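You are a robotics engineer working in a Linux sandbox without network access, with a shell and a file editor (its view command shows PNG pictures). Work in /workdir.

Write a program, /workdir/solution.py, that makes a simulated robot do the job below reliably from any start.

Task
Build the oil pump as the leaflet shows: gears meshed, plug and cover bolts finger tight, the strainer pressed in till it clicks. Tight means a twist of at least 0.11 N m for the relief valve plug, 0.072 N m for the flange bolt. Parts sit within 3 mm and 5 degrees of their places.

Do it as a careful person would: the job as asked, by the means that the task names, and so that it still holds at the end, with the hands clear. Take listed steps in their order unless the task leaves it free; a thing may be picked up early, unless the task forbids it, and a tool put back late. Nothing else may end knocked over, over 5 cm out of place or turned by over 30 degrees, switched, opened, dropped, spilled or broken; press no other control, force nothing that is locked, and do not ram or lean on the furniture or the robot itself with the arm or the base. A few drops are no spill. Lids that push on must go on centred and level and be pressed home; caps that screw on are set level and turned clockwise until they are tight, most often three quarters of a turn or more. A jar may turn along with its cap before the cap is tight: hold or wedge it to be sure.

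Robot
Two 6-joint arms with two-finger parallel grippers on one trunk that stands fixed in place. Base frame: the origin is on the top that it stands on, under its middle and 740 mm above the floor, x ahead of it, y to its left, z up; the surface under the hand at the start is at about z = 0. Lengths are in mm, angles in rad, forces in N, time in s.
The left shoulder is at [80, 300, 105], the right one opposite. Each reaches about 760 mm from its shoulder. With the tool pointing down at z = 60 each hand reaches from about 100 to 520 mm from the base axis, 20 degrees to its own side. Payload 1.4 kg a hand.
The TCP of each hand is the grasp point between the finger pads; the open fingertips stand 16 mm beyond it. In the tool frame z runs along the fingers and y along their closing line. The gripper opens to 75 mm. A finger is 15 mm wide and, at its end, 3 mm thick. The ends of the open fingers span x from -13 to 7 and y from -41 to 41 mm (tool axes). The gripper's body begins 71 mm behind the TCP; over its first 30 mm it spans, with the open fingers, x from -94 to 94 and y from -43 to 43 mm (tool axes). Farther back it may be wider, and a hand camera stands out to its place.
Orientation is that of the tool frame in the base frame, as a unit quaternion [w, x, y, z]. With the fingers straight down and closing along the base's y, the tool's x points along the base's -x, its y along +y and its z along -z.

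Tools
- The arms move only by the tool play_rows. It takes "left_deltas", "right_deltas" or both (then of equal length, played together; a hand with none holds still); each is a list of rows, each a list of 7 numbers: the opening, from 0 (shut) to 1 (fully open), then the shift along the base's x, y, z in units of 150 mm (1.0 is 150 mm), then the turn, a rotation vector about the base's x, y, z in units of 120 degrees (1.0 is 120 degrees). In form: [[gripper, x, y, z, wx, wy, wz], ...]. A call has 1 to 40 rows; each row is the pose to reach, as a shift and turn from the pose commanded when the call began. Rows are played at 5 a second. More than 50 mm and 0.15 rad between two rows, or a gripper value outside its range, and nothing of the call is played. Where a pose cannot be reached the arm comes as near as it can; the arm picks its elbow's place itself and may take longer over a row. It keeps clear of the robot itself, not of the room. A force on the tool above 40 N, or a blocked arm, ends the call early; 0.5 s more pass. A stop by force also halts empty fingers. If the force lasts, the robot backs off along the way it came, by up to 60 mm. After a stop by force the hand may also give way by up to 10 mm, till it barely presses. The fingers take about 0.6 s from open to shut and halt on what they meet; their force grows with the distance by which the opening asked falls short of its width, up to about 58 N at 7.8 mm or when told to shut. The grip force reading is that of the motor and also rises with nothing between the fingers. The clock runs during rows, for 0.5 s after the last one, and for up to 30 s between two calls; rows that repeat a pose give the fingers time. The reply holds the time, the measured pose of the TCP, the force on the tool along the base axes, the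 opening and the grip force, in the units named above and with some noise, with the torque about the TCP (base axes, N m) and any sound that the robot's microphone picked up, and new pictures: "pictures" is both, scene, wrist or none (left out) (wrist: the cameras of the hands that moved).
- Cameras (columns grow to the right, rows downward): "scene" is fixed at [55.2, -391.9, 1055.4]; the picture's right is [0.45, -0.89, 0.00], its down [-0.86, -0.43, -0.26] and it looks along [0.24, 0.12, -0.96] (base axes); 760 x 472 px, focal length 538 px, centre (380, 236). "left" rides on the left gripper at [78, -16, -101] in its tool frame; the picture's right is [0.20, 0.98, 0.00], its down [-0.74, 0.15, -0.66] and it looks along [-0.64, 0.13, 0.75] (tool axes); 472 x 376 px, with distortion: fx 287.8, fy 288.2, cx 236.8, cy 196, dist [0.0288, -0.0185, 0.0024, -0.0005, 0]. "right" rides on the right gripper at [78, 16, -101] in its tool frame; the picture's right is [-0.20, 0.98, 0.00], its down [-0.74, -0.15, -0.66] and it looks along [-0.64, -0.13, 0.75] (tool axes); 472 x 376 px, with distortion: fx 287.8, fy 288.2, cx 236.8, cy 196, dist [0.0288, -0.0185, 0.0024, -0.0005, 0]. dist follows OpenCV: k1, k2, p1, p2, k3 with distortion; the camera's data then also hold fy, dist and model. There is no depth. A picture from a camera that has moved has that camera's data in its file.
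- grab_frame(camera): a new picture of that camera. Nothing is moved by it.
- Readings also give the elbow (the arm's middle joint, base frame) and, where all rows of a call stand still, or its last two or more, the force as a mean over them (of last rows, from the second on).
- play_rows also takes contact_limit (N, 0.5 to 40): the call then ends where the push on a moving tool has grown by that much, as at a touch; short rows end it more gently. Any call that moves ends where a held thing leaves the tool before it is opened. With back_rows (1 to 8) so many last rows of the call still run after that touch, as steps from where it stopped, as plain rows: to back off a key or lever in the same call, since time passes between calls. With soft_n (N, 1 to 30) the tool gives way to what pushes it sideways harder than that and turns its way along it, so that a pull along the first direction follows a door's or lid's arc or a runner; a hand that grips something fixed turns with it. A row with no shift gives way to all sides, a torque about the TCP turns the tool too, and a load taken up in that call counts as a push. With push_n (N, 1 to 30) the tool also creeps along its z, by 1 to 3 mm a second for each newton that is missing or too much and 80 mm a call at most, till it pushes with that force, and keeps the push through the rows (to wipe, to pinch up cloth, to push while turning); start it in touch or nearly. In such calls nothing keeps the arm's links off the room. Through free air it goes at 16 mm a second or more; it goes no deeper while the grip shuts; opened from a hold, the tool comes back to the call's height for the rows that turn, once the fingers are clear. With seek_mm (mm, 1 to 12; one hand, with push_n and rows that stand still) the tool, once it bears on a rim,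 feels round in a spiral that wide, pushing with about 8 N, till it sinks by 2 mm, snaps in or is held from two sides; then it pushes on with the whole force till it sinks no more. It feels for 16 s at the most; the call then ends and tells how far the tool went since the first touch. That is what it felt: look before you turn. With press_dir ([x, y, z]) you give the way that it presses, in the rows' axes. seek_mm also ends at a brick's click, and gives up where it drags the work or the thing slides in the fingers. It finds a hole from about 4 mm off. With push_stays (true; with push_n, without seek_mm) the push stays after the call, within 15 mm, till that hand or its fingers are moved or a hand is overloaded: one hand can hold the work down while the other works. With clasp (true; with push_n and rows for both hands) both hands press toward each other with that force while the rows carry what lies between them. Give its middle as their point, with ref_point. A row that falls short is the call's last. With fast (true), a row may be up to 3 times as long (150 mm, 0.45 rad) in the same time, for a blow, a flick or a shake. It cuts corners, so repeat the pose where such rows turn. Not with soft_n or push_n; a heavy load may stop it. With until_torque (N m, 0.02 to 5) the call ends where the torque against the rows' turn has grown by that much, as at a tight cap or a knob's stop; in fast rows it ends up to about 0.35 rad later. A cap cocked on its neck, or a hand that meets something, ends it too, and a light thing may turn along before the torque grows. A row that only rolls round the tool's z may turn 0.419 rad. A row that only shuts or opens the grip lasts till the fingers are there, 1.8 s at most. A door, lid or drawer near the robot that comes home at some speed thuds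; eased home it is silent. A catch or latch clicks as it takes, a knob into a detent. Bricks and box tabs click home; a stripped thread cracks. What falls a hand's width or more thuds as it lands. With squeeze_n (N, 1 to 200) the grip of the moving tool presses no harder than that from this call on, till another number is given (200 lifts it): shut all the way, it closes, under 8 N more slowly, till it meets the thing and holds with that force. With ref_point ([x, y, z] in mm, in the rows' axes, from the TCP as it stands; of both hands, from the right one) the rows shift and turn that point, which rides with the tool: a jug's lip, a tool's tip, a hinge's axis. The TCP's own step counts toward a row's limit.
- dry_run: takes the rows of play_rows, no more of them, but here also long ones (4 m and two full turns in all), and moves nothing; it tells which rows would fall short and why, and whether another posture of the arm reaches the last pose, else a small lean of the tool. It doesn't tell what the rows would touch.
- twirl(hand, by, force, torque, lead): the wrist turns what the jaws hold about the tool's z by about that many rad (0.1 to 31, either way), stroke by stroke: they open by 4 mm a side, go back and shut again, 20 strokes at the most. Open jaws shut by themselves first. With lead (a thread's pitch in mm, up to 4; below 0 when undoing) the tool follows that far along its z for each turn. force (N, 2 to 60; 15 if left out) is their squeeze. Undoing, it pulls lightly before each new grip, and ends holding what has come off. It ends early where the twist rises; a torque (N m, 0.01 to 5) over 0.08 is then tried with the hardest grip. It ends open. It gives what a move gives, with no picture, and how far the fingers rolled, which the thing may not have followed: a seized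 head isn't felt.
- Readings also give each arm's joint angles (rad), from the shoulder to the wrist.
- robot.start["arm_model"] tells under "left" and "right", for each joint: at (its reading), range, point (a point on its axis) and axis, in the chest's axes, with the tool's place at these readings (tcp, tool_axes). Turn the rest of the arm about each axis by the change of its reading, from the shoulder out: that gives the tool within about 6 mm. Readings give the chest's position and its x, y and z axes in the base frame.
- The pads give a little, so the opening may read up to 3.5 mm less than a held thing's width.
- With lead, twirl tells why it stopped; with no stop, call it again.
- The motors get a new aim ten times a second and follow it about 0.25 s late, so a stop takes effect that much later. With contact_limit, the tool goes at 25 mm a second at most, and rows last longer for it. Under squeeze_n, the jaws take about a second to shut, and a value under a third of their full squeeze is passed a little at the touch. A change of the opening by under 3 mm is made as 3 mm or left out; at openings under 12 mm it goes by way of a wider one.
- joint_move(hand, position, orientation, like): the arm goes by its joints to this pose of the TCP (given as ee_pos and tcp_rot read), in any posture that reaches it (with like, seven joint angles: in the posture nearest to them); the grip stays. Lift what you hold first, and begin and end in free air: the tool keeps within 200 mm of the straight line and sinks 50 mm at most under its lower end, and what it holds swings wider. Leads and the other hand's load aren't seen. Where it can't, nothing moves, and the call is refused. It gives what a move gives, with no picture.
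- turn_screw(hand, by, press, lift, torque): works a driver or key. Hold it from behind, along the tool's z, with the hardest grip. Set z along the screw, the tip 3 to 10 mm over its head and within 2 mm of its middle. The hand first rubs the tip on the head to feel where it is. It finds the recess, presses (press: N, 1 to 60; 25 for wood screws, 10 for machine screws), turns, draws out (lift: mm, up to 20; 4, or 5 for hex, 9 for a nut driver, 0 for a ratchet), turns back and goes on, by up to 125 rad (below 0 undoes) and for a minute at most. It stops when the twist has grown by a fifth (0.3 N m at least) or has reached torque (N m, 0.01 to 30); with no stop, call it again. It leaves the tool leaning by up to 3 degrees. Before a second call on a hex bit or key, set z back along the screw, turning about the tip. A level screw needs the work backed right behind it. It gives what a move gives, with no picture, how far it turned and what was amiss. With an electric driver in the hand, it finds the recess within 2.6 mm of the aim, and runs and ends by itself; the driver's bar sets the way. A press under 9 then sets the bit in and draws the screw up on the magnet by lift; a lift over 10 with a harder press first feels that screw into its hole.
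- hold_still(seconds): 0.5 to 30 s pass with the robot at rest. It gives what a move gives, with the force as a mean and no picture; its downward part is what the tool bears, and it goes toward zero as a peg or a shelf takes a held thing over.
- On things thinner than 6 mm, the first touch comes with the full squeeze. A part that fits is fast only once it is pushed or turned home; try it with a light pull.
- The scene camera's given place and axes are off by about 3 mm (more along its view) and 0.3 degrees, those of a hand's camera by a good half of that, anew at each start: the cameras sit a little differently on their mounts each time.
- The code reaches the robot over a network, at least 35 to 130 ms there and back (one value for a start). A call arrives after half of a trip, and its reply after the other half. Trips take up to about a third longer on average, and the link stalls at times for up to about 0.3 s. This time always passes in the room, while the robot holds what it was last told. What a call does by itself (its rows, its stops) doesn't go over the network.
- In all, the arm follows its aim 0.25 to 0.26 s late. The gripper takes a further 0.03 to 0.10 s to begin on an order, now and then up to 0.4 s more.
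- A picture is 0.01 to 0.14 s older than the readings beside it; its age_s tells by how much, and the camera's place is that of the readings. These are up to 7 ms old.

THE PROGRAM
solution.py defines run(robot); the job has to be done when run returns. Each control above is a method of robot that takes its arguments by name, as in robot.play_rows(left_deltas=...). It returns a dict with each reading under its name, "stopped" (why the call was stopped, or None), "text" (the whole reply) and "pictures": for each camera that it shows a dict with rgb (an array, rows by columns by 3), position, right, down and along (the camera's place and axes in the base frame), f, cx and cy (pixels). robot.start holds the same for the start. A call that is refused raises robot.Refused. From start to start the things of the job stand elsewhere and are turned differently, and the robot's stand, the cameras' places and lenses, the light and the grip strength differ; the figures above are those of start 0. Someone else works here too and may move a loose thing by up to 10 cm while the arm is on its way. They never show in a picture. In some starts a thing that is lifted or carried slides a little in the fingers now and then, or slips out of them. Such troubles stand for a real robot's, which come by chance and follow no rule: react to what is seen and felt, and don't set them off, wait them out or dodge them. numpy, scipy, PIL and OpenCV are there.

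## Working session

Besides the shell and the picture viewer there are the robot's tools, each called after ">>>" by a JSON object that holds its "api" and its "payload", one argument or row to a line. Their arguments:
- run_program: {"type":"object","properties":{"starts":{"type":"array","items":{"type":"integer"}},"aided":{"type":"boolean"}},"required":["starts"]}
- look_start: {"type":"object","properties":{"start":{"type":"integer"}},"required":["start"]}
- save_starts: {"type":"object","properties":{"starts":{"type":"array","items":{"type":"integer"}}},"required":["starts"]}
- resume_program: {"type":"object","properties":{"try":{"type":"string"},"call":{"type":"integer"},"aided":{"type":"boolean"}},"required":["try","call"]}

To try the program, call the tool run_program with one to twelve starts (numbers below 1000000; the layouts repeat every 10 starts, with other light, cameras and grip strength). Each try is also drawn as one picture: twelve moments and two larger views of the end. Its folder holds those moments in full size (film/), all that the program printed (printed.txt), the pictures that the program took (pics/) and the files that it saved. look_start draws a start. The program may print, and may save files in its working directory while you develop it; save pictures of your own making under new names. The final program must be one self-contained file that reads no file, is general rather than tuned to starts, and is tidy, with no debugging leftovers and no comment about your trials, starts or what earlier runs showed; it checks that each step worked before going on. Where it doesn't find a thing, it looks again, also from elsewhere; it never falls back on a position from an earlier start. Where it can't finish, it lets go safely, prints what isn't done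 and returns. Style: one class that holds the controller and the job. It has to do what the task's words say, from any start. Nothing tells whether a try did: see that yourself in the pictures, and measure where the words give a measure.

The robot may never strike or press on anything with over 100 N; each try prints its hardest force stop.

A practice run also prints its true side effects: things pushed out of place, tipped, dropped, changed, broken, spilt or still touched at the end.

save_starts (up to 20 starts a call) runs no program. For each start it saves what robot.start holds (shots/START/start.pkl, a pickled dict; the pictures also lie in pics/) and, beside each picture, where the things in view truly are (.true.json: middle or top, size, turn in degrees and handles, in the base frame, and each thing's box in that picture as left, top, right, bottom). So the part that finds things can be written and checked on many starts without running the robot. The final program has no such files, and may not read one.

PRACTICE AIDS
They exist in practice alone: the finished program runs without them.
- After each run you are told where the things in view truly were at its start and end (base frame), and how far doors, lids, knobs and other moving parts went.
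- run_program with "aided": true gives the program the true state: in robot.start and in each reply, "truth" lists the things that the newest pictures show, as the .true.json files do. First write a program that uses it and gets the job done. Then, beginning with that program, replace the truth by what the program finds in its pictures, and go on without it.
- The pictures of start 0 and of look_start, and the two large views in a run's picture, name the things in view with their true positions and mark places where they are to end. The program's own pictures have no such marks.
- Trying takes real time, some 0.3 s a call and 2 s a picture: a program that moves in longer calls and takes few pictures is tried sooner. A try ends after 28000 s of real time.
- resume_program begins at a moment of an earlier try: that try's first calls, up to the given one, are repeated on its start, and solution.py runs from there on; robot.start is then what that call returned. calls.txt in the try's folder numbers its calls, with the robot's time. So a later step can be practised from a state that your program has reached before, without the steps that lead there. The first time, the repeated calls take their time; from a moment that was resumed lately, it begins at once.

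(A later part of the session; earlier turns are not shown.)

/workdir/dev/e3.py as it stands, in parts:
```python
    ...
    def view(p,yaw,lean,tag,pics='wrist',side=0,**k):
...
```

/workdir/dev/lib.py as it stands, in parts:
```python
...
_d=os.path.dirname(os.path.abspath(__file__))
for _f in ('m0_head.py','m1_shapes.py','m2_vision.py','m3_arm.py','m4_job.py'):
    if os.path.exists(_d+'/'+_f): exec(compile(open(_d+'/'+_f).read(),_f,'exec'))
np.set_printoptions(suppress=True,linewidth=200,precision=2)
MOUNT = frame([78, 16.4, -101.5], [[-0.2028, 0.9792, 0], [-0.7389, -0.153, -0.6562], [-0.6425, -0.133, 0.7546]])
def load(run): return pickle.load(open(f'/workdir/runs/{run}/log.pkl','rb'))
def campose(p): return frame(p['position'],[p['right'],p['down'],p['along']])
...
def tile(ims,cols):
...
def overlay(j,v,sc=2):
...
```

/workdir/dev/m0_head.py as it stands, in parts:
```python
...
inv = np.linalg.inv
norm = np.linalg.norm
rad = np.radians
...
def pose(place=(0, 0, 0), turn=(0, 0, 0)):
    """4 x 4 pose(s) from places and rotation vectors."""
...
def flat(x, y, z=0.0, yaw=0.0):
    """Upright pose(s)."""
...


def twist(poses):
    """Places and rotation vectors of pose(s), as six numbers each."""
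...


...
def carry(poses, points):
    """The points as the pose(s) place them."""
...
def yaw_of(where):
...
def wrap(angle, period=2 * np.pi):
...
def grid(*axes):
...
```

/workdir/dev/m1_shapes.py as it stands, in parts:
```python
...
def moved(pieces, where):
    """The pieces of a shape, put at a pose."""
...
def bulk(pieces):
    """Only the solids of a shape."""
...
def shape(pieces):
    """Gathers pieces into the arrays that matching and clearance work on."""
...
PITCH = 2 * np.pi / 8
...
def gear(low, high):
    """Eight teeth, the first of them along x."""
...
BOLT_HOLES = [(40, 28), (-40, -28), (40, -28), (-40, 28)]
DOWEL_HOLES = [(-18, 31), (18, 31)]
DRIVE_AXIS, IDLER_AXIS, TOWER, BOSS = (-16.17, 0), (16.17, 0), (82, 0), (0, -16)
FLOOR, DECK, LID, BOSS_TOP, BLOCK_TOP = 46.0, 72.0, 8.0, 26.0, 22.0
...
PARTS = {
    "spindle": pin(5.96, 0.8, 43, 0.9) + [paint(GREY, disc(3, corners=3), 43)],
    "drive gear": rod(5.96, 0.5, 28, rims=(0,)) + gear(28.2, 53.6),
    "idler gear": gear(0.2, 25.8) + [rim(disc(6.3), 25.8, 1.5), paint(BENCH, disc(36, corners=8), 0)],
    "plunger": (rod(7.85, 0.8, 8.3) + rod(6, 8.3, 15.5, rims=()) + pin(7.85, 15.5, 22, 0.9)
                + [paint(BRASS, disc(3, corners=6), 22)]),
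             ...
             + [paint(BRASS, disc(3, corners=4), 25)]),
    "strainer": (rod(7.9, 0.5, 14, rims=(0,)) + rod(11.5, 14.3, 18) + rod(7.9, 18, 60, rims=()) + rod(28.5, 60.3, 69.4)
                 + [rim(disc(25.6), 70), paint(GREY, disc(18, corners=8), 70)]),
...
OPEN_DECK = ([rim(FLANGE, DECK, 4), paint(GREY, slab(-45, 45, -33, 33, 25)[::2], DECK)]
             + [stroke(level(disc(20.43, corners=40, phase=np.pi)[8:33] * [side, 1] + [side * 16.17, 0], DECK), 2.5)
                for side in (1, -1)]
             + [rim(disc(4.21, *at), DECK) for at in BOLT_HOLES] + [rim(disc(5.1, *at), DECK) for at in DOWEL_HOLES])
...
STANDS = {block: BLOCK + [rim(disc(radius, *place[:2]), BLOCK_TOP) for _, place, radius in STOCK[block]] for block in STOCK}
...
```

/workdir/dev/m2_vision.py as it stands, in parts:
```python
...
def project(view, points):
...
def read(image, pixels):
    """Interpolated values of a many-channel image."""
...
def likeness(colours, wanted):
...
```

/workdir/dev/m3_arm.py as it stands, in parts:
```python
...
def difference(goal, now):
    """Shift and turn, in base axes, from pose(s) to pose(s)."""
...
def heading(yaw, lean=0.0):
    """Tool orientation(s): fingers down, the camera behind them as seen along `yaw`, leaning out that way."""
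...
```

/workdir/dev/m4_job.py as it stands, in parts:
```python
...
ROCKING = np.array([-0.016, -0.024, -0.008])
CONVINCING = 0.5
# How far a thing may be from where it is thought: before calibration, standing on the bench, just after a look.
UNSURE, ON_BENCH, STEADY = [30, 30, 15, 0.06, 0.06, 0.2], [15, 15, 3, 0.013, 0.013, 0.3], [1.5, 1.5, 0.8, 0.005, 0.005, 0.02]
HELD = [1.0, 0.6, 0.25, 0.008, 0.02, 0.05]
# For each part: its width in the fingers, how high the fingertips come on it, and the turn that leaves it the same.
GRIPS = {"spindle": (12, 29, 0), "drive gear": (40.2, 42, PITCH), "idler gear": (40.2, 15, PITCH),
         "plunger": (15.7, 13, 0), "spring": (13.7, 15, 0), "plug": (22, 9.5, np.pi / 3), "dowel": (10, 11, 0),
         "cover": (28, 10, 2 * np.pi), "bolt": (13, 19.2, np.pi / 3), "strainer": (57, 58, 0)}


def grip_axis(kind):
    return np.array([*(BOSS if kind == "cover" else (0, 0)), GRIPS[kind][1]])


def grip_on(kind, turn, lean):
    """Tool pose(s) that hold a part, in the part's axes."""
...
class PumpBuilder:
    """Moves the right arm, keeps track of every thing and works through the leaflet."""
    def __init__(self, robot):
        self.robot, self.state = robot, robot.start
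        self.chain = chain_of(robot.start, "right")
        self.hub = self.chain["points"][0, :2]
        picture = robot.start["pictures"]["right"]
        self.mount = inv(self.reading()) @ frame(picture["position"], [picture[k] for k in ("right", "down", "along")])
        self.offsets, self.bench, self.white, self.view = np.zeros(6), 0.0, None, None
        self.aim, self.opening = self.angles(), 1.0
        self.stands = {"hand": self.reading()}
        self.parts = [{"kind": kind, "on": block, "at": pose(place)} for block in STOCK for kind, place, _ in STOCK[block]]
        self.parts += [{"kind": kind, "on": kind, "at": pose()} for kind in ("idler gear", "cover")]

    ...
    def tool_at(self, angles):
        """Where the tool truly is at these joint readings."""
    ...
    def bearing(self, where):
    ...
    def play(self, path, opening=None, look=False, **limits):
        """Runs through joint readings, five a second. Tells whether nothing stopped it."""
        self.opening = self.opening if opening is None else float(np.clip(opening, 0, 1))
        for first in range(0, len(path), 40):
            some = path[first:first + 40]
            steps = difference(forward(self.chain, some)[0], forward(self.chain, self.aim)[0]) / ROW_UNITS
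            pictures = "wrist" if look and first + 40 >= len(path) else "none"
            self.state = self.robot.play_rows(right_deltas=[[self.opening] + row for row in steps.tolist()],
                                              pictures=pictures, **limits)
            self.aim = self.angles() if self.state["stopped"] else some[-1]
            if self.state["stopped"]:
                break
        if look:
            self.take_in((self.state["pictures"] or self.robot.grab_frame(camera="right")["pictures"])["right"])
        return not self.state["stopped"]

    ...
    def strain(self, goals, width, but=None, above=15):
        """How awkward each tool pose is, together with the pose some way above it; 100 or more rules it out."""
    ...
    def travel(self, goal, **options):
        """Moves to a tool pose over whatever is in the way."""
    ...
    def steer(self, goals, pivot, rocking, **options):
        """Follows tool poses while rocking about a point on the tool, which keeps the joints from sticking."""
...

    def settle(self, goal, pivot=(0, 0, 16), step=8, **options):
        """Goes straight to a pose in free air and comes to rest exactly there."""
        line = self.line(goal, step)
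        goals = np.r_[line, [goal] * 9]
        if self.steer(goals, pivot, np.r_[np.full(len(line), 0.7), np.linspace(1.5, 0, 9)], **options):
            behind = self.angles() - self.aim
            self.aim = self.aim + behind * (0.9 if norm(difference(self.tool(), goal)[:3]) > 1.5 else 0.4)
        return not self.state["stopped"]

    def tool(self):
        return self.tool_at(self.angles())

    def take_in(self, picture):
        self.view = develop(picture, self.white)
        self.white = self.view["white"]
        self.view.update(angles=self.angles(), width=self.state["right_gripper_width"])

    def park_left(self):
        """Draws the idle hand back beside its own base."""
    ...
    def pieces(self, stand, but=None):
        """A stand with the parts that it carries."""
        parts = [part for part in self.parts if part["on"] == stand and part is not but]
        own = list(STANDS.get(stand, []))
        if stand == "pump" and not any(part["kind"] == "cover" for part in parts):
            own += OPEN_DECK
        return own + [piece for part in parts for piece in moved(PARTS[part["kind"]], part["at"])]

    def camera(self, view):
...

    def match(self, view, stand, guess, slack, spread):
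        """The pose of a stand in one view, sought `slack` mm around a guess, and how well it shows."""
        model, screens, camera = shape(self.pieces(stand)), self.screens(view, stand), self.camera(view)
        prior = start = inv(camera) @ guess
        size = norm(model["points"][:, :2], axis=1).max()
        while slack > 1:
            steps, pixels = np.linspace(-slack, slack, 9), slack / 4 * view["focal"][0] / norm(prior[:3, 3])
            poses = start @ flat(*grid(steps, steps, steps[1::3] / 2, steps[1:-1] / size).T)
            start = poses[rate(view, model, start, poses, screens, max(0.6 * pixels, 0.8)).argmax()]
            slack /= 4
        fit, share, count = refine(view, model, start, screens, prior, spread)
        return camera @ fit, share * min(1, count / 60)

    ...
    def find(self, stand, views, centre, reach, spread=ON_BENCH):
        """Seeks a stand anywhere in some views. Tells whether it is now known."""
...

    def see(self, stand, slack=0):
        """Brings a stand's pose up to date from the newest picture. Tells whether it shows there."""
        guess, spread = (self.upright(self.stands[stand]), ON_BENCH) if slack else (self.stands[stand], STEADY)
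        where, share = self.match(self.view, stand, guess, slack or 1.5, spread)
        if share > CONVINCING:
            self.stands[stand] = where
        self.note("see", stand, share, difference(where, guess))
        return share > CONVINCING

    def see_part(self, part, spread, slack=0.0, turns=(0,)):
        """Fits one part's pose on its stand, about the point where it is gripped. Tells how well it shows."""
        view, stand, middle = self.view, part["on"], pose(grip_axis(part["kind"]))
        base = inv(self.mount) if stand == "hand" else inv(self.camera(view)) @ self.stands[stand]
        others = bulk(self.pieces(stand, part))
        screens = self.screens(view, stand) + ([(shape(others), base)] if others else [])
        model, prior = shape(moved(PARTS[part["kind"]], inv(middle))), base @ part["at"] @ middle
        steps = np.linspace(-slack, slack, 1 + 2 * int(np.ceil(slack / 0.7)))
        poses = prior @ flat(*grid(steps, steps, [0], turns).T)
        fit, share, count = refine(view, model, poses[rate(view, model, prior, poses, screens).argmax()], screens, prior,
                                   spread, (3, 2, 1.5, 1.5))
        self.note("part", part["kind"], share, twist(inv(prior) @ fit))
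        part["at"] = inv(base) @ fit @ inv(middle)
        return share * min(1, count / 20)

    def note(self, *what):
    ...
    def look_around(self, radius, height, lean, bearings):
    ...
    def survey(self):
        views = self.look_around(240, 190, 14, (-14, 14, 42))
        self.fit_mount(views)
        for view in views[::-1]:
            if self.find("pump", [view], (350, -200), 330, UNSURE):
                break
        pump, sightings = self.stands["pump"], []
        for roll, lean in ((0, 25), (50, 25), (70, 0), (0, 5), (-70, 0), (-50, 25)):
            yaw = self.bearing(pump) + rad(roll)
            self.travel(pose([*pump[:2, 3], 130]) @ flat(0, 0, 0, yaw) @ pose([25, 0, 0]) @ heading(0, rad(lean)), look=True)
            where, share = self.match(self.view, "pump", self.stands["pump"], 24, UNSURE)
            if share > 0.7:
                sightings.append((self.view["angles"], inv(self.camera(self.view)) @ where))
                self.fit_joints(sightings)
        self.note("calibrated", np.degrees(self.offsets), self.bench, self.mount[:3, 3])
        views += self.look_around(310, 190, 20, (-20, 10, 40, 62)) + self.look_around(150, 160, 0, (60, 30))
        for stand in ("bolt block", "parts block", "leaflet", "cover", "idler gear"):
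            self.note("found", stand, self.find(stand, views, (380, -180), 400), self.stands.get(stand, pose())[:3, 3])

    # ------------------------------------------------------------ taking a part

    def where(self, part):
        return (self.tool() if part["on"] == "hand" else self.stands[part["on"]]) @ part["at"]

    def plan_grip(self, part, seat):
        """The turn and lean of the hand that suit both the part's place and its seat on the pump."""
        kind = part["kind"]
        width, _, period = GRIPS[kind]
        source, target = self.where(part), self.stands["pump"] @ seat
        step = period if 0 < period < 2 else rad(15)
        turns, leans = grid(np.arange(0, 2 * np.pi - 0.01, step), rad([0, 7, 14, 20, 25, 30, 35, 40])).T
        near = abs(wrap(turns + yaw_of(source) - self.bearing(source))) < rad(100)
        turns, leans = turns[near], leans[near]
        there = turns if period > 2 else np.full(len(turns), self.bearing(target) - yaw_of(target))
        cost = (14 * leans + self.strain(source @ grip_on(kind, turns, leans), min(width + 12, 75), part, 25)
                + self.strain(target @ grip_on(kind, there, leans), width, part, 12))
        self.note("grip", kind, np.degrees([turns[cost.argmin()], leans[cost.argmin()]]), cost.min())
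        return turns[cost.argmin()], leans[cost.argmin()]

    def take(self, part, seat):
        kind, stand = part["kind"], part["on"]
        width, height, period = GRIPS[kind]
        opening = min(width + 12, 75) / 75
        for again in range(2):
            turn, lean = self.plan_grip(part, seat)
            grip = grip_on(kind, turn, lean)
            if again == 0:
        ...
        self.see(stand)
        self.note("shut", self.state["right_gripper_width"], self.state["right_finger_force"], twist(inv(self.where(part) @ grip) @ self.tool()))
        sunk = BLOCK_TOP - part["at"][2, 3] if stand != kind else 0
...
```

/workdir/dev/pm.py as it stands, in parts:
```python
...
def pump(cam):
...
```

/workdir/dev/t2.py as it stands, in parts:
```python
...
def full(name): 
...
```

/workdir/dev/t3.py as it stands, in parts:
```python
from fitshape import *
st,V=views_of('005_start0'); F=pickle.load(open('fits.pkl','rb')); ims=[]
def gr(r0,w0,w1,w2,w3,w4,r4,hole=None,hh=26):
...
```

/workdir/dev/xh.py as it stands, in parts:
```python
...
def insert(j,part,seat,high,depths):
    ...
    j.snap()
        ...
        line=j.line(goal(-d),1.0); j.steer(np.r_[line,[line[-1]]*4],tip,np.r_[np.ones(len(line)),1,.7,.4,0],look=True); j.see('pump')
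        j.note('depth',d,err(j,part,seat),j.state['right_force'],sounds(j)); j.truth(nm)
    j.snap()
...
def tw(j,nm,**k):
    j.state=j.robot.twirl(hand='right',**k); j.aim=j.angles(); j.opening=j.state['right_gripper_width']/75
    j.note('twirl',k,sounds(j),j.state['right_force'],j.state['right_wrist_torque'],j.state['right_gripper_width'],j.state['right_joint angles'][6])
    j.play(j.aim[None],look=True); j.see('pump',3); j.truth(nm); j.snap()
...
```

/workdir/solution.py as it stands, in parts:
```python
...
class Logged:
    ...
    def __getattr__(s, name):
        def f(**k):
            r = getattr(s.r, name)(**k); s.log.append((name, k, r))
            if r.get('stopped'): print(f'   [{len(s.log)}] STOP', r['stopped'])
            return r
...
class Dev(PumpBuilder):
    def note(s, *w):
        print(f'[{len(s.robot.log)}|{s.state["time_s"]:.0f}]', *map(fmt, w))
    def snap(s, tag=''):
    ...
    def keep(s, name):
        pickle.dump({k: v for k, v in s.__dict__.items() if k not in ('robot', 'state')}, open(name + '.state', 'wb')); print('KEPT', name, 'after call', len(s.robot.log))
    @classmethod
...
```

View /workdir/v/a.png

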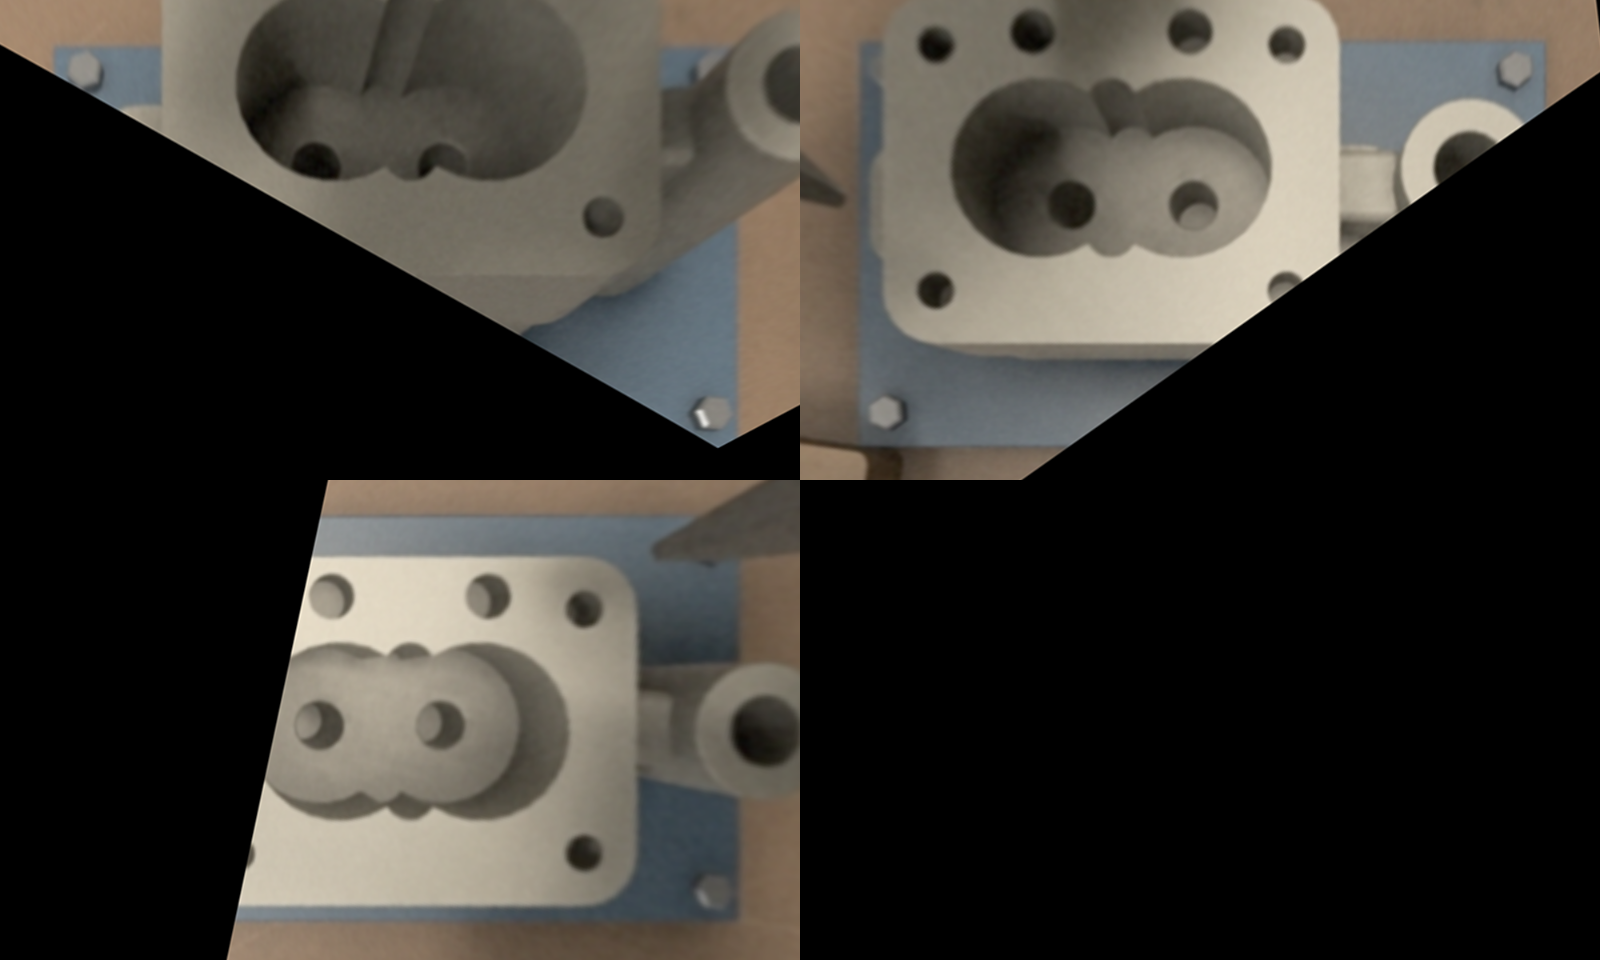

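```bash
cd /workdir/dev; cp m4_job.py m4_old.py; python3 - <<'EOF'
s=open('m4_job.py').read()
s=s[:s.index("    # ------------------------------------------------------------ taking a part")]
s=s.replace('''"spindle": (12, 29, 0)''','''"spindle": (12, 30, 0)''').replace('''"bolt": (13, 19.2, np.pi / 3)''','''"bolt": (13, 20, np.pi / 3)''').replace('''(22, 9.5, np.pi / 3)''','''(22, 11, np.pi / 3)''')
s=s.replace('''

def grip_axis(kind):''','''# The leaflet's steps: the part, its axis on the pump, and the height of its foot at the hole's mouth, when let go and at home.
STEPS = ([("spindle", IDLER_AXIS, FLOOR, 36, 28), ("drive gear", DRIVE_AXIS, FLOOR, 33, 18), ("idler gear", IDLER_AXIS, DECK, 60, FLOOR),
          ("plunger", TOWER, DECK, 62, 15), ("spring", TOWER, DECK, 60, 37), ("plug", TOWER, DECK, DECK, 64)]
         + [("dowel", at, DECK, 64, 60) for at in DOWEL_HOLES] + [("cover", (0, 0), DECK + 8, DECK, DECK)]
         + [("bolt", at, DECK + LID, DECK, 64) for at in BOLT_HOLES] + [("strainer", BOSS, DECK + BOSS_TOP, 86, 84)])
# For each thread: its pitch, and the twist above friction (N m) that it is brought to.
THREADS = {"plug": (1.5, 0.25), "bolt": (1.25, 0.33)}
# Where a part is aimed beside its hole, one try after the other.
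FEELING = [(0, 0), (0, 0), (-1.5, 0), (1.5, 0), (0, 1.3), (0, -1.3), (-3, 0), (3, 0)]


def need(condition, trouble):
    if not condition:
        raise RuntimeError(trouble)


def grip_axis(kind):''')
s=s.replace("self.aim, self.opening = self.angles(), 1.0\n","self.aim, self.doubt, self.opening, self.clicked = self.angles(), 0.5, 1.0, False\n")
s=s.replace('''            self.aim = self.angles() if self.state["stopped"] else some[-1]
            if self.state["stopped"]:
                break
''','''            self.aim = some[-1]
            self.clicked |= "snap" in str(self.state.get("heard"))
            if self.state["stopped"]:
                self.aim, self.doubt = self.angles(), 0.9
                break
''')
a=s.index("    def settle(self"); b=s.index("    def tool(self)")
s=s[:a]+'''    def glide(self, goals, pivot=TIP, **options):
        """Follows tool poses through free air, comes to rest at the last and learns how far the arm trails."""
        rocking = np.r_[np.full(len(goals), 0.7), np.linspace(1.5, 0, 9)]
        if not self.steer(np.r_[goals, [goals[-1]] * 9], pivot, rocking, **options):
            return False
        self.aim = self.aim + self.doubt * (self.angles() - self.aim)
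        self.doubt = max(0.2, self.doubt / 2)
        return True

    def settle(self, goal, within=np.inf, pivot=TIP, step=5, **options):
        """Goes straight to a pose, again and again while the tool rests too far from it."""
        for again in range(6):
            need(self.glide(self.line(goal, step), pivot, **options), "the hand met something")
            if norm(difference(self.tool(), goal)[:3]) < within * (1 + again / 8):
                break

    def rise(self, height, step=7, rocking=0, **options):
        return self.steer(self.line(pose([0, 0, height]) @ self.tool_at(self.aim), step), TIP, rocking, **options)

'''+s[b:]
s=s.replace("CONVINCING = 0.5\n","TIP = (2.5, 0, 16)\nCONVINCING = 0.5\n")
s=s.replace('''    def match(self, view, stand, guess, slack, spread):
        """The pose of a stand in one view, sought `slack` mm around a guess, and how well it shows."""
        model, screens, camera = shape(self.pieces(stand)), self.screens(view, stand), self.camera(view)
''','''    def match(self, view, stand, guess, slack, spread, but=None):
        """The pose of a stand in one view, sought `slack` mm around a guess, and how well it shows."""
        doubtful = bulk(moved(PARTS[but["kind"]], but["at"])) if but else []
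        model, screens, camera = shape(self.pieces(stand, but) + doubtful), self.screens(view, stand), self.camera(view)
''')
s=s.replace("def see(self, stand, slack=0):","def see(self, stand, slack=0, but=None):").replace("guess, slack or 1.5, spread)","guess, slack or 1.5, spread, but)")
s=s.replace('''        parts = [part for part in self.parts if part["on"] == stand and part is not but]
        own = list(STANDS.get(stand, []))
        if stand == "pump" and not any(part["kind"] == "cover" for part in parts):
            own += OPEN_DECK
        return own + [piece for part in parts for piece in moved(PARTS[part["kind"]], part["at"])]
''','''        parts = [part for part in self.parts if part["on"] == stand]
        own = list(STANDS.get(stand, []))
        if stand == "pump" and not any(part["kind"] == "cover" for part in parts):
            own += OPEN_DECK
        return own + [piece for part in parts if part is not but for piece in moved(PARTS[part["kind"]], part["at"])]
''')
s=s.replace('''        self.note("part", part["kind"], share, twist(inv(prior) @ fit))
        part["at"] = inv(base) @ fit @ inv(middle)
''','''        self.note("part", part["kind"], share, twist(inv(prior) @ fit), count, (part, fit @ inv(middle)))
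        part["at"] = inv(base) @ fit @ inv(middle)
''')
s=s.replace('''        for stand in ("bolt block", "parts block", "leaflet", "cover", "idler gear"):''','''        for stand in ("bolt block", "parts block", "leaflet", "cover", "idler gear"):''')
open('m4_job.py','w').write(s)
EOF
cat > m5_run.py <<'EOF'
    def seek(self, stand):
        """Looks all over the bench for a stand whose place is not known."""
        for radius, lean, bearings in ((310, 20, (-20, 10, 40, 62)), (150, 0, (60, 30, 0, -30)), (360, 30, (-10, 20, 50))):
            self.rise(max(150 - self.tool()[2, 3], 0), 25)
            if self.find(stand, self.look_around(radius, 190, lean, bearings), (380, -180), 450):
                return
        need(False, f"the {stand} is not to be seen")

    # ------------------------------------------------------------ taking a part

    def where(self, part):
        return (self.tool() if part["on"] == "hand" else self.stands[part["on"]]) @ part["at"]

    def plan_grip(self, part, seat):
        """The turn and lean of the hand that suit both the part's place and its seat on the pump."""
        kind = part["kind"]
        width, _, period = GRIPS[kind]
        source, target = self.where(part), self.stands["pump"] @ seat
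        step = period if 0 < period < 2 else rad(15)
        turns, leans = grid(np.arange(0, 2 * np.pi - 0.01, step), rad([0, 7, 14, 20, 25, 30, 35, 40])).T
        near = abs(wrap(turns + yaw_of(source) - self.bearing(source))) < rad(100)
        turns, leans = turns[near], leans[near]
        there = turns if period > 2 else np.full(len(turns), self.bearing(target) - yaw_of(target))
        cost = (14 * leans + self.strain(source @ grip_on(kind, turns, leans), min(width + 12, 75), part, 25)
                + self.strain(target @ grip_on(kind, there, leans), width, part, 12))
        self.note("grip", kind, np.degrees([turns[cost.argmin()], leans[cost.argmin()]]), cost.min())
        return turns[cost.argmin()], leans[cost.argmin()]

    def come_over(self, part, seat):
        """Brings the open hand above a part, following its stand if that has been moved."""
        stand = part["on"]
        for _ in range(4):
            if stand not in self.stands:
                self.seek(stand)
            goal = self.where(part) @ grip_on(part["kind"], *self.plan_grip(part, seat))
            self.travel(goal @ pose([0, 0, max(45, 115 - goal[2, 3]) / goal[2, 2]]), opening=1.0, look=True)
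            if self.see(stand, 12):
                return
            self.note("MOVED", stand, self.find(stand, [self.view], self.stands[stand][:2, 3], 130))
        need(False, f"the {stand} is not where it was")

    def take(self, part, seat):
        kind, stand = part["kind"], part["on"]
        width, _, period = GRIPS[kind]
        self.come_over(part, seat)
        turn, lean = self.plan_grip(part, seat)
        if stand != kind and period:
            self.see_part(part, [0.3, 0.3, 0.2, 0.003, 0.003, 1], turns=np.linspace(-period / 2, period / 2, 13))
            turn, lean = self.plan_grip(part, seat)
        grip = grip_on(kind, turn, lean)
        need(self.travel(pose([0, 0, 16]) @ self.where(part) @ grip, opening=(width + 12) / 75), "the hand met something")
        self.settle(pose([0, 0, 14]) @ self.where(part) @ grip, look=True)
        need(self.see(stand, 4), f"the {stand} has moved")
        if stand != kind and period:
            self.see_part(part, [0.3, 0.3, 0.2, 0.003, 0.003, 1], turns=np.linspace(-period / 2, period / 2, 13))
        self.settle(self.where(part) @ grip, 1.3)
        self.play(self.aim[None], opening=0.0, look=True)
        self.see(stand)
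        self.note("shut", self.state["right_gripper_width"], self.state["right_finger_force"], twist(inv(self.where(part) @ grip) @ self.tool()))
        need(self.holds(part), f"the fingers did not shut on the {kind}")
        sunk = BLOCK_TOP - part["at"][2, 3] if stand != kind else 0
        part.update(at=inv(self.tool()) @ self.where(part) @ flat(0, 0, 0, turn if period < 2 else 0), on="hand")
        self.see_part(part, HELD, 1.4)
        self.doubt = 0.5
        self.rise(sunk + 6, 3, 0.7)
        self.rise(20, look=True)
        self.see_held(part)

    def holds(self, part):
        return -4 < self.state["right_gripper_width"] - GRIPS[part["kind"]][0] < 1

    def see_held(self, part):
        """Checks that the part is still in the fingers, and measures how it sits there."""
        need(self.holds(part), f"the {part['kind']} has left the fingers")
        self.see_part(part, HELD, 0.7)

    # ------------------------------------------------------------ fitting a part

    def seat_for(self, kind, axis, height):
        """The pose of a part at the mouth of its hole; the idler is turned to mesh with the drive gear."""
        drive = next(part for part in self.parts if part["kind"] == "drive gear")
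        return flat(*axis, height, PITCH / 2 - yaw_of(drive["at"]) if kind == "idler gear" else 0)

    def handiest(self, part, seat):
        """Of the turns in which the held part fits its seat, the one that suits the arm best."""
        width, _, period = GRIPS[part["kind"]]
        seats = seat @ flat(0, 0, 0, np.arange(0, 2 * np.pi - 0.01, period or rad(15)))
        return seats[self.strain(self.stands["pump"] @ seats @ inv(part["at"]), width, part, 12).argmin()]

    def over(self, part, seat, height):
        """The tool's pose with the held part some way above a seat."""
        return self.stands["pump"] @ seat @ pose([0, 0, height]) @ inv(part["at"])

    def off(self, part, seat):
        return twist(inv(self.stands["pump"] @ seat) @ self.where(part))

    def hover(self, part, seat):
        for _ in range(3):
            self.settle(self.over(part, seat, 3.5), pivot=part["at"][:3, 3], look=True)
            need(self.see("pump", 3), "the pump is not to be seen")
            self.see_held(part)
            self.note("hover", self.off(part, seat))
            if norm(self.off(part, seat)[:2]) < 1.3:
                break

    def sink(self, part, seat, depth):
        """Rocks the held part down into its hole. Tells how deep it went."""
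        line = self.line(self.over(part, seat, -depth), 1.0)
        self.steer(np.r_[line, [line[-1]] * 3], part["at"][:3, 3], np.r_[np.ones(len(line)), 0.7, 0.4, 0], look=True)
        need(self.holds(part), f"the {part['kind']} has left the fingers")
        self.see("pump")
        self.note("sunk", depth, self.off(part, seat), self.state["right_force"])
        return -self.off(part, seat)[2]

    def insert(self, part, seat, depth):
        """Carries the held part to the pump and leads it so deep into its hole."""
        kind = part["kind"]
        self.travel(self.over(part, seat, max(DECK - seat[2, 3], 0) + 14), look=True)
        self.see("pump", 8)
        self.see_held(part)
        for aside in FEELING:
            self.hover(part, seat)
            aim = seat @ pose([*aside, 0])
            if (depth < 9 or self.sink(part, aim, 6) > 3) and self.sink(part, aim, depth + 2.5 * (kind in THREADS)) > depth - 3:
                return
        need(False, f"the {kind} does not go in")

    def press_home(self, part, seat, depth):
        """Pushes the held part on till it clicks."""
        self.clicked = False
        for beyond in (7, 11, 15, 19):
            if not self.clicked:
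                self.sink(part, seat, depth + beyond)
        self.steer(self.line(self.over(part, seat, -depth - 1), 2), TIP, 0)
        need(self.clicked, "the strainer does not click")

    def let_go(self, part, rest):
        self.play(self.aim[None], opening=(GRIPS[part["kind"]][0] + 8) / 75)
        part.update(on="pump", at=rest)
        self.doubt = 0.5
        self.rise(32, look=True)

    def shows_colour(self, part, heights):
        """The share of points on a part's axis, at these heights on the pump, that have its colour."""
        points = carry(inv(self.camera(self.view)) @ self.stands["pump"], [(*part["at"][:2, 3], z) for z in heights])
        colours = read(self.view["colours"], project(self.view, points))
        return np.mean(likeness(colours, shape(PARTS[part["kind"]])["colours"][0]) > 0.3)

    def check_seat(self, part):
        """Makes sure from the newest picture that a part has come to rest where it should."""
        kind, rest = part["kind"], part["at"]
        need(self.see("pump", 4, part), "the pump is not to be seen")
        if kind in ("plunger", "spring"):
            self.note("proud", self.shows_colour(part, range(78, 88)))
            return need(self.shows_colour(part, range(78, 88)) < 0.3, f"the {kind} stands out of the tower")
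        reach = min(GRIPS[kind][2] / 2, 0.06 if kind == "cover" else 1)
        share = self.see_part(part, [0.6, 0.6, 1.5, 0.005, 0.005, 0.01 + reach], 0.7, np.linspace(-reach, reach, 13 if reach else 1))
        self.note("seated", share, twist(inv(rest) @ part["at"]))
        need(share > 0.4 and norm(part["at"][:3, 3] - rest[:3, 3]) < 2.5, f"the {kind} is not in its seat")

    # ------------------------------------------------------------ screwing

    def round_head(self, part, angles):
        """Upright tool pose(s) on a screw's head, turned by angles from the arm's plane."""
        head = self.where(part) @ pose(grip_axis(part["kind"]))
        return pose(head[:3, 3]) @ heading(self.bearing(head) + angles) @ pose([-1.5, 0, -16])

    def roll(self, part):
        """The angle of round_head at which the hand stands."""
        return wrap(yaw_of(self.tool()) + np.pi - self.bearing(self.where(part)))

    def wind_back(self, part):
        """Turns the open fingers back to a pair of flats, measures the head and shuts the fingers on it."""
        def flats(limit):
            return limit - (limit + self.bearing(self.where(part)) - yaw_of(self.where(part))) % (np.pi / 3)

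        start, now = flats(rad(100)), self.roll(part)
        self.play(self.aim[None], opening=(1.16 * GRIPS[part["kind"]][0] + 9) / 75)
        self.glide(self.round_head(part, np.linspace(now, start, 2 + int(abs(start - now) / 0.115))[1:]), look=True)
        self.see("pump", 3, part)
        self.see_part(part, [0.2, 0.2, 1.0, 0.002, 0.002, 1], turns=np.linspace(-0.5, 0.5, 13))
        goal = self.round_head(part, flats(min(start + rad(30), rad(106))))
        miss = twist(inv(goal) @ self.tool())
        if norm(miss * [0.6, 0.5, 1, 0, 0, 12]) > 1.4:
            self.settle(goal, 1.5, step=20)
        self.play(self.aim[None], opening=0.0)
        return miss

    def turn_head(self, part, by, step, **limits):
        """Turns the gripped head clockwise. Returns how far it went."""
        before, start = self.roll(part), self.tool_at(self.aim)
        angles = np.r_[np.linspace(0, by, 2 + int(by / step))[1:], by, by]
        axis, lead = self.where(part)[:3, 3], THREADS[part["kind"]][0] / (2 * np.pi)
        self.steer(flat(*axis[:2], axis[2] - lead * angles, -angles) @ pose(-axis) @ start, TIP, 0, **limits)
        turned = before - self.roll(part)
        part["at"] = part["at"] @ flat(0, 0, -lead * turned, -turned)
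        return turned

    def stroke_head(self, part, frictions):
        """One stroke of the hand. Tells whether the screw is now tight."""
        end, wanted = rad(-88), THREADS[part["kind"]][1]
        self.turn_head(part, self.roll(part) - end, 0.14, until_torque=0.17)
        if not self.state["stopped"]:
            frictions.append(self.state["right_wrist_torque"][2])
            return False
        width, grown, most = self.state["right_gripper_width"], 0.0, 0.0
        while self.roll(part) > end and self.turn_head(part, rad(5 if grown > 0.1 else 12), 0.1) > rad(-3):
            grown = self.state["right_wrist_torque"][2] - np.median(frictions or [0.1])
            most = max(most, grown)
            self.note("twist", grown, self.state["right_gripper_width"])
            if most > wanted or (most > 0.2 and self.state["right_gripper_width"] > width + 0.5):
                return True
        return False

    def tighten(self, part, home, strokes=24):
        """Screws a plug or bolt down, stroke by stroke, till it is tight."""
        kind, frictions, top = part["kind"], [], part["at"][2, 3]
        self.travel(pose([0, 0, 18]) @ self.round_head(part, 0), opening=(1.16 * GRIPS[kind][0] + 9) / 75)
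        self.settle(self.round_head(part, 0), 2)
        for count in range(strokes):
            miss = self.wind_back(part)
            height, width = part["at"][2, 3], self.state["right_gripper_width"]
            need(count < 6 or height < top - 1.2, f"the {kind} has not caught its thread")
            tight = self.stroke_head(part, frictions)
            self.note("stroke", count, height, width, miss, frictions[-1:], self.state["right_force"])
            if tight and height < home + 2.2:
                self.turn_head(part, rad(-3), 0.1)
                self.let_go(part, part["at"])
                return
        self.let_go(part, part["at"])
        need(strokes < 24, f"the {kind} does not get tight")

    # ------------------------------------------------------------ the whole job

    def fit(self, kind, axis, mouth, loose, home):
        """One step of the leaflet."""
        part = next(part for part in self.parts if part["kind"] == kind and part["on"] != "pump")
        seat = self.seat_for(kind, axis, mouth)
        for again in range(4):
            try:
                self.take(part, seat)
                break
            except RuntimeError as trouble:
                self.note("TROUBLE", trouble)
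                need(again < 3 and part["on"] != "hand", trouble)
                self.play(self.aim[None], opening=(GRIPS[kind][0] + 12) / 75)
                self.rise(40)
        seat = self.handiest(part, seat)
        self.insert(part, seat, mouth - loose)
        if kind == "strainer":
            self.press_home(part, seat, mouth - loose)
        self.let_go(part, pose([0, 0, (loose if kind in THREADS else home) - mouth]) @ seat)
        self.check_seat(part)
        if kind == "bolt":
            cover = next(part for part in self.parts if part["kind"] == "cover")
            self.see("pump", 2, cover)
            self.see_part(cover, [1, 1, 0.3, 0.002, 0.002, 0.05], 0.7, np.linspace(-0.04, 0.04, 9))
            self.see("pump")
        if kind in THREADS:
            self.tighten(part, home)

    def build(self):
        self.park_left()
        self.survey()
        for step in STEPS:
            self.fit(*step)
        self.rise(40)


def run(robot):
    PumpBuilder(robot).build()
EOF
cat > build.sh <<'EOF'
#!/bin/sh
# usage: build.sh [dev footer files...]
cd /workdir/dev
if [ $# -eq 0 ]; then cat m0_head.py m1_shapes.py m2_vision.py m3_arm.py m4_job.py m5_run.py > ../solution.py
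else cat m0_head.py m1_shapes.py m2_vision.py m3_arm.py m4_job.py m5_run.py devlog.py "$@" > ../solution.py; fi
python3 -m py_compile ../solution.py
EOF
cat > devlog.py <<'EOF'

import pickle, time, sys, traceback, copy
np.set_printoptions(suppress=True, linewidth=200, precision=1)
class Logged:
    def __init__(s, robot): s.r = robot; s.log = []; s.start = robot.start; s.Refused = robot.Refused; s.out = open('notes.txt', 'w'); s.fits = []; s.base = 0
    def __getattr__(s, name):
        def f(**k):
            r = getattr(s.r, name)(**k); s.log.append((name, k, r))
            if r.get('stopped'): print(f'   [{len(s.log)}] STOP', r['stopped'][:90], file=s.out)
            if r.get('heard'): print(f'   [{len(s.log)}] HEARD', r['heard'], file=s.out)
            return r
        return f
    def save(s):
        s.out.close()
        for _, _, r in s.log:
            for p in (r.get('pictures') or {}).values(): p['rgb'] = cv2.imencode('.png', p['rgb'])[1]
        pickle.dump((s.start, s.log), open('log.pkl', 'wb')); pickle.dump(s.fits, open('fits.pkl', 'wb'))
def fmt(x):
    if isinstance(x, np.ndarray) and x.shape == (6,): return str(x * [1,1,1,57.3,57.3,57.3] + 0)
    return f'{x:.2f}' if isinstance(x, float) else str(x)
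TN = {'drive gear': 'drive', 'bolt': 'flange'}
class Dev(PumpBuilder):
    def note(s, *w):
        if isinstance(w[-1], tuple): w = w[:-1]
        if w[0] in ('see', 'part', 'MOVED'): s.robot.fits.append((len(s.robot.log), w[:3], s.snapshot()))
        if w[0] in ('sunk', 'seated', 'proud', 'shut', 'stroke', 'hover'): w = w + (s.true(),)
        print(f'[{len(s.robot.log)}|{s.state["time_s"]:.0f}]', *map(fmt, w), file=s.robot.out, flush=True)
        if w[0] in ('TROUBLE', 'MOVED'): print(f'[{len(s.robot.log)}]', *map(fmt, w))
    def true(s):
        at = s.tool()[:3, 3]; T = [t for r in [x[2] for x in s.robot.log if x[2].get('pictures')][-1:] for t in r.get('truth', []) if TN.get(s.kind, s.kind) in t['name']]
        t = min(T, key=lambda t: norm(t['centre'] - at), default=None)
        return t and f"T{[int(x) for x in t['centre'][:2]]} z{[int(x) for x in t['foot_top_z']]} y{t['yaw']:.0f} t{t['tilt']}"
    def snapshot(s): return copy.deepcopy({k: v for k, v in s.__dict__.items() if k not in ('robot', 'state', 'view')})
    def keep(s, name):
        pickle.dump(s.snapshot(), open(name + '.state', 'wb')); print('KEPT', name, 'after call', len(s.robot.log), file=s.robot.out)
    @classmethod
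    def back(c, L, path):
        s = c.__new__(c); s.__dict__.update(pickle.load(open('/workdir/runs/' + path + '.state', 'rb'))); s.robot = L; s.state = L.start; s.view = None; return s
    def part(s, kind, on=None): return next(p for p in s.parts if p['kind'] == kind and (p['on'] != 'pump' if on is None else p['on'] == on))
    def fit(s, *step):
        s.kind = step[0]; k = sum(p['on'] == 'pump' for p in s.parts); s.keep(f's{k}'); s.note('=====', step[0]); return PumpBuilder.fit(s, *step)
def guarded(L, f):
    try: f(); print('END', L.log[-1][2].get('time_s'))
    except Exception as e: traceback.print_exc(file=L.out); print('FAILED', len(L.log), repr(e))
    finally: L.save()
EOF
cat > x13.py <<'EOF'
class Quick(Dev):
    def tighten(s, part, home): return Dev.tighten(s, part, home, 24 if part['kind'] == 'plug' else 1)
def run(robot):
    L=Logged(robot); guarded(L, Quick(L).build)
EOF
sed -i "s/for _f in ('m0_head.py','m1_shapes.py','m2_vision.py','m3_arm.py','m4_job.py'):/for _f in ('m0_head.py','m1_shapes.py','m2_vision.py','m3_arm.py'):/" lib.py
python3 - <<'EOF'
s=open('lib.py').read()
s=s.replace("np.set_printoptions(suppress","exec(compile(open(_d+'/m4_job.py').read()+open(_d+'/m5_run.py').read(),'job','exec'))\nnp.set_printoptions(suppress",1)
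s+='''
def rgb_of(p): return p['rgb'] if p['rgb'].ndim==3 else cv2.imdecode(p['rgb'],1)
_C={}
def moment(run,n,which=-1):
    """builder as it stood after the last fit on call n, with that call's picture"""
    if run not in _C: _C.clear(); _C[run]=load(run)+(pickle.load(open(f'/workdir/runs/{run}/fits.pkl','rb')),)
    st,log,fits=_C[run]; F=[f for f in fits if f[0]==n] or [f for f in fits if f[0]<=n][-1:]
    import copy
    j=PumpBuilder.__new__(PumpBuilder); j.__dict__.update(copy.deepcopy(F[which][2])); j.state=log[n-1][2]; p=dict(j.state['pictures']['right']); p['rgb']=rgb_of(p); j.take_in(p); return j
'''
open('lib.py','w').write(s)
s=open('m4_job.py').read()
s=s.replace('''        self.note("part", part["kind"], share, twist(inv(prior) @ fit), count, (part, fit @ inv(middle)))
        part["at"] = inv(base) @ fit @ inv(middle)
''','''        part["at"] = inv(base) @ fit @ inv(middle)
        self.note("part", part["kind"], share, twist(inv(prior) @ fit), count)
''')
open('m4_job.py','w').write(s)
EOF
cat > ov.py <<'EOF'
# usage: ov.py out cols scale [crop] run:call ...
from lib import *
import sys
out,cols,sc=sys.argv[1],int(sys.argv[2]),float(sys.argv[3]); A=sys.argv[4:]; crop=A[0]=='crop'; ims=[]
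for a in A[crop:]:
    r,n=a.split(':'); r=r.replace('_','_start')
    for k in n.split(','):
        j=moment(r,int(k)); im=overlay(j,j.view,sc)
        im=np.ascontiguousarray(im[int(70*sc):int(240*sc),int(165*sc):int(305*sc)] if crop else im[:int(320*sc)])
        cv2.putText(im,f'{r[:3]}_{r[9:]}:{k}',(3,12),0,.45,(255,255,0)); ims.append(im)
save(out,tile(ims,cols))
EOF
./build.sh x13.py; python3 -c "from lib import *"
```

```text
(no output)
```

>>> {"api": "run_program", "payload": {
  "starts": [1,3],
  "aided": true
}}

```text
start 1: the program ran to its end; ended at 178 s after 69 calls; force stops 0; side effects: none; picture: runs/019_start1/film.png
truly, at the start (base frame, mm): idler spindle middle [192.0, -140.0, 30.0], turned -70.0 degrees; drive gear middle [173.0, -88.0, 33.0], turned -70.0 degrees; idler gear middle [254.0, 32.0, 13.0], turned -20.0 degrees; relief plunger middle [209.0, -187.0, 25.0], turned -70.0 degrees; relief spring middle [155.0, -207.0, 25.0], turned -70.0 degrees; pump cover middle [553.0, -171.0, 13.0], turned -40.0 degrees; dowel middle [118.0, -108.0, 24.0], turned -70.0 degrees; dowel middle [136.0, -155.0, 24.0], turned -70.0 degrees; relief valve plug middle [515.0, -346.0, 27.0], turned -39.0 degrees; oil strainer middle [579.0, -402.0, 44.0], turned -39.0 degrees; flange bolt middle [471.0, -385.0, 25.0], turned -39.0 degrees; flange bolt middle [502.0, -410.0, 25.0], turned -22.0 degrees; flange bolt middle [533.0, -435.0, 25.0], turned -5.0 degrees; flange bolt middle [564.0, -460.0, 25.0], turned 12.0 degrees; pump leaflet middle [600.0, 26.0, 133.0], turned -42.0 degrees; wide parts block middle [164.0, -145.0, 11.0], turned -70.0 degrees
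truly, at the end (base frame, mm): idler gear middle [376.0, -163.0, 59.0], turned -67.0 degrees; relief plunger middle [216.0, -180.0, 33.0], turned -68.0 degrees; relief spring middle [155.0, -206.0, 25.0], turned -70.0 degrees; pump cover middle [553.0, -171.0, 13.0], turned -40.0 degrees; dowel middle [119.0, -108.0, 24.0], turned -70.0 degrees; dowel middle [136.0, -155.0, 24.0], turned -70.0 degrees; relief valve plug middle [515.0, -346.0, 27.0], turned -39.0 degrees; oil strainer middle [579.0, -402.0, 44.0], turned -39.0 degrees; flange bolt middle [471.0, -385.0, 25.0], turned -39.0 degrees; flange bolt middle [502.0, -410.0, 25.0], turned -22.0 degrees; flange bolt middle [533.0, -435.0, 25.0], turned -5.0 degrees; flange bolt middle [564.0, -460.0, 25.0], turned 12.0 degrees; wide parts block middle [164.0, -144.0, 11.0], turned -70.0 degrees; bolt block middle [538.0, -397.0, 11.0], turned -39.0 degrees; pump leaflet middle [600.0, 26.0, 133.0], turned -42.0 degrees
FAILED 69 RuntimeError('the plunger has left the fingers')

start 3: the program ran to its end; ended at 246 s after 119 calls; force stops 0; side effects: none; picture: runs/019_start3/film.png
truly, at the start (base frame, mm): idler spindle middle [186.0, -115.0, 30.0], turned -61.0 degrees; drive gear middle [160.0, -66.0, 33.0], turned -61.0 degrees; idler gear middle [308.0, 31.0, 13.0], turned -21.0 degrees; relief plunger middle [211.0, -158.0, 25.0], turned -61.0 degrees; relief spring middle [160.0, -186.0, 25.0], turned -61.0 degrees; pump cover middle [562.0, -174.0, 13.0], turned -56.0 degrees; dowel middle [109.0, -95.0, 24.0], turned -61.0 degrees; dowel middle [133.0, -138.0, 24.0], turned -61.0 degrees; relief valve plug middle [550.0, -327.0, 27.0], turned -40.0 degrees;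 oil strainer middle [614.0, -383.0, 44.0], turned -40.0 degrees; flange bolt middle [506.0, -365.0, 25.0], turned -40.0 degrees; flange bolt middle [537.0, -391.0, 25.0], turned -23.0 degrees; flange bolt middle [567.0, -416.0, 25.0], turned -6.0 degrees; flange bolt middle [598.0, -442.0, 25.0], turned 11.0 degrees; pump leaflet middle [561.0, 79.0, 133.0], turned -44.0 degrees; wide parts block middle [160.0, -124.0, 11.0], turned -61.0 degrees
truly, at the end (base frame, mm): idler spindle middle [376.0, -163.0, 50.0], turned -91.0 degrees; drive gear middle [353.0, -141.0, 45.0], turned -90.0 degrees; idler gear middle [376.0, -164.0, 59.0], turned -68.0 degrees; relief spring middle [160.0, -186.0, 25.0], turned -61.0 degrees; pump cover middle [562.0, -174.0, 13.0], turned -56.0 degrees; dowel middle [109.0, -94.0, 24.0], turned -61.0 degrees; dowel middle [133.0, -138.0, 24.0], turned -61.0 degrees; relief valve plug middle [550.0, -327.0, 27.0], turned -40.0 degrees; flange bolt middle [506.0, -365.0, 25.0], turned -40.0 degrees; flange bolt middle [537.0, -391.0, 25.0], turned -23.0 degrees; flange bolt middle [567.0, -416.0, 25.0], turned -6.0 degrees; flange bolt middle [598.0, -442.0, 25.0], turned 11.0 degrees; wide parts block middle [160.0, -123.0, 11.0], turned -61.0 degrees
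[83] TROUBLE the fingers did not shut on the spring
[95] TROUBLE the fingers did not shut on the spring
[107] TROUBLE the fingers did not shut on the spring
[119] TROUBLE the fingers did not shut on the spring
FAILED 119 RuntimeError(RuntimeError('the fingers did not shut on the spring'))
```

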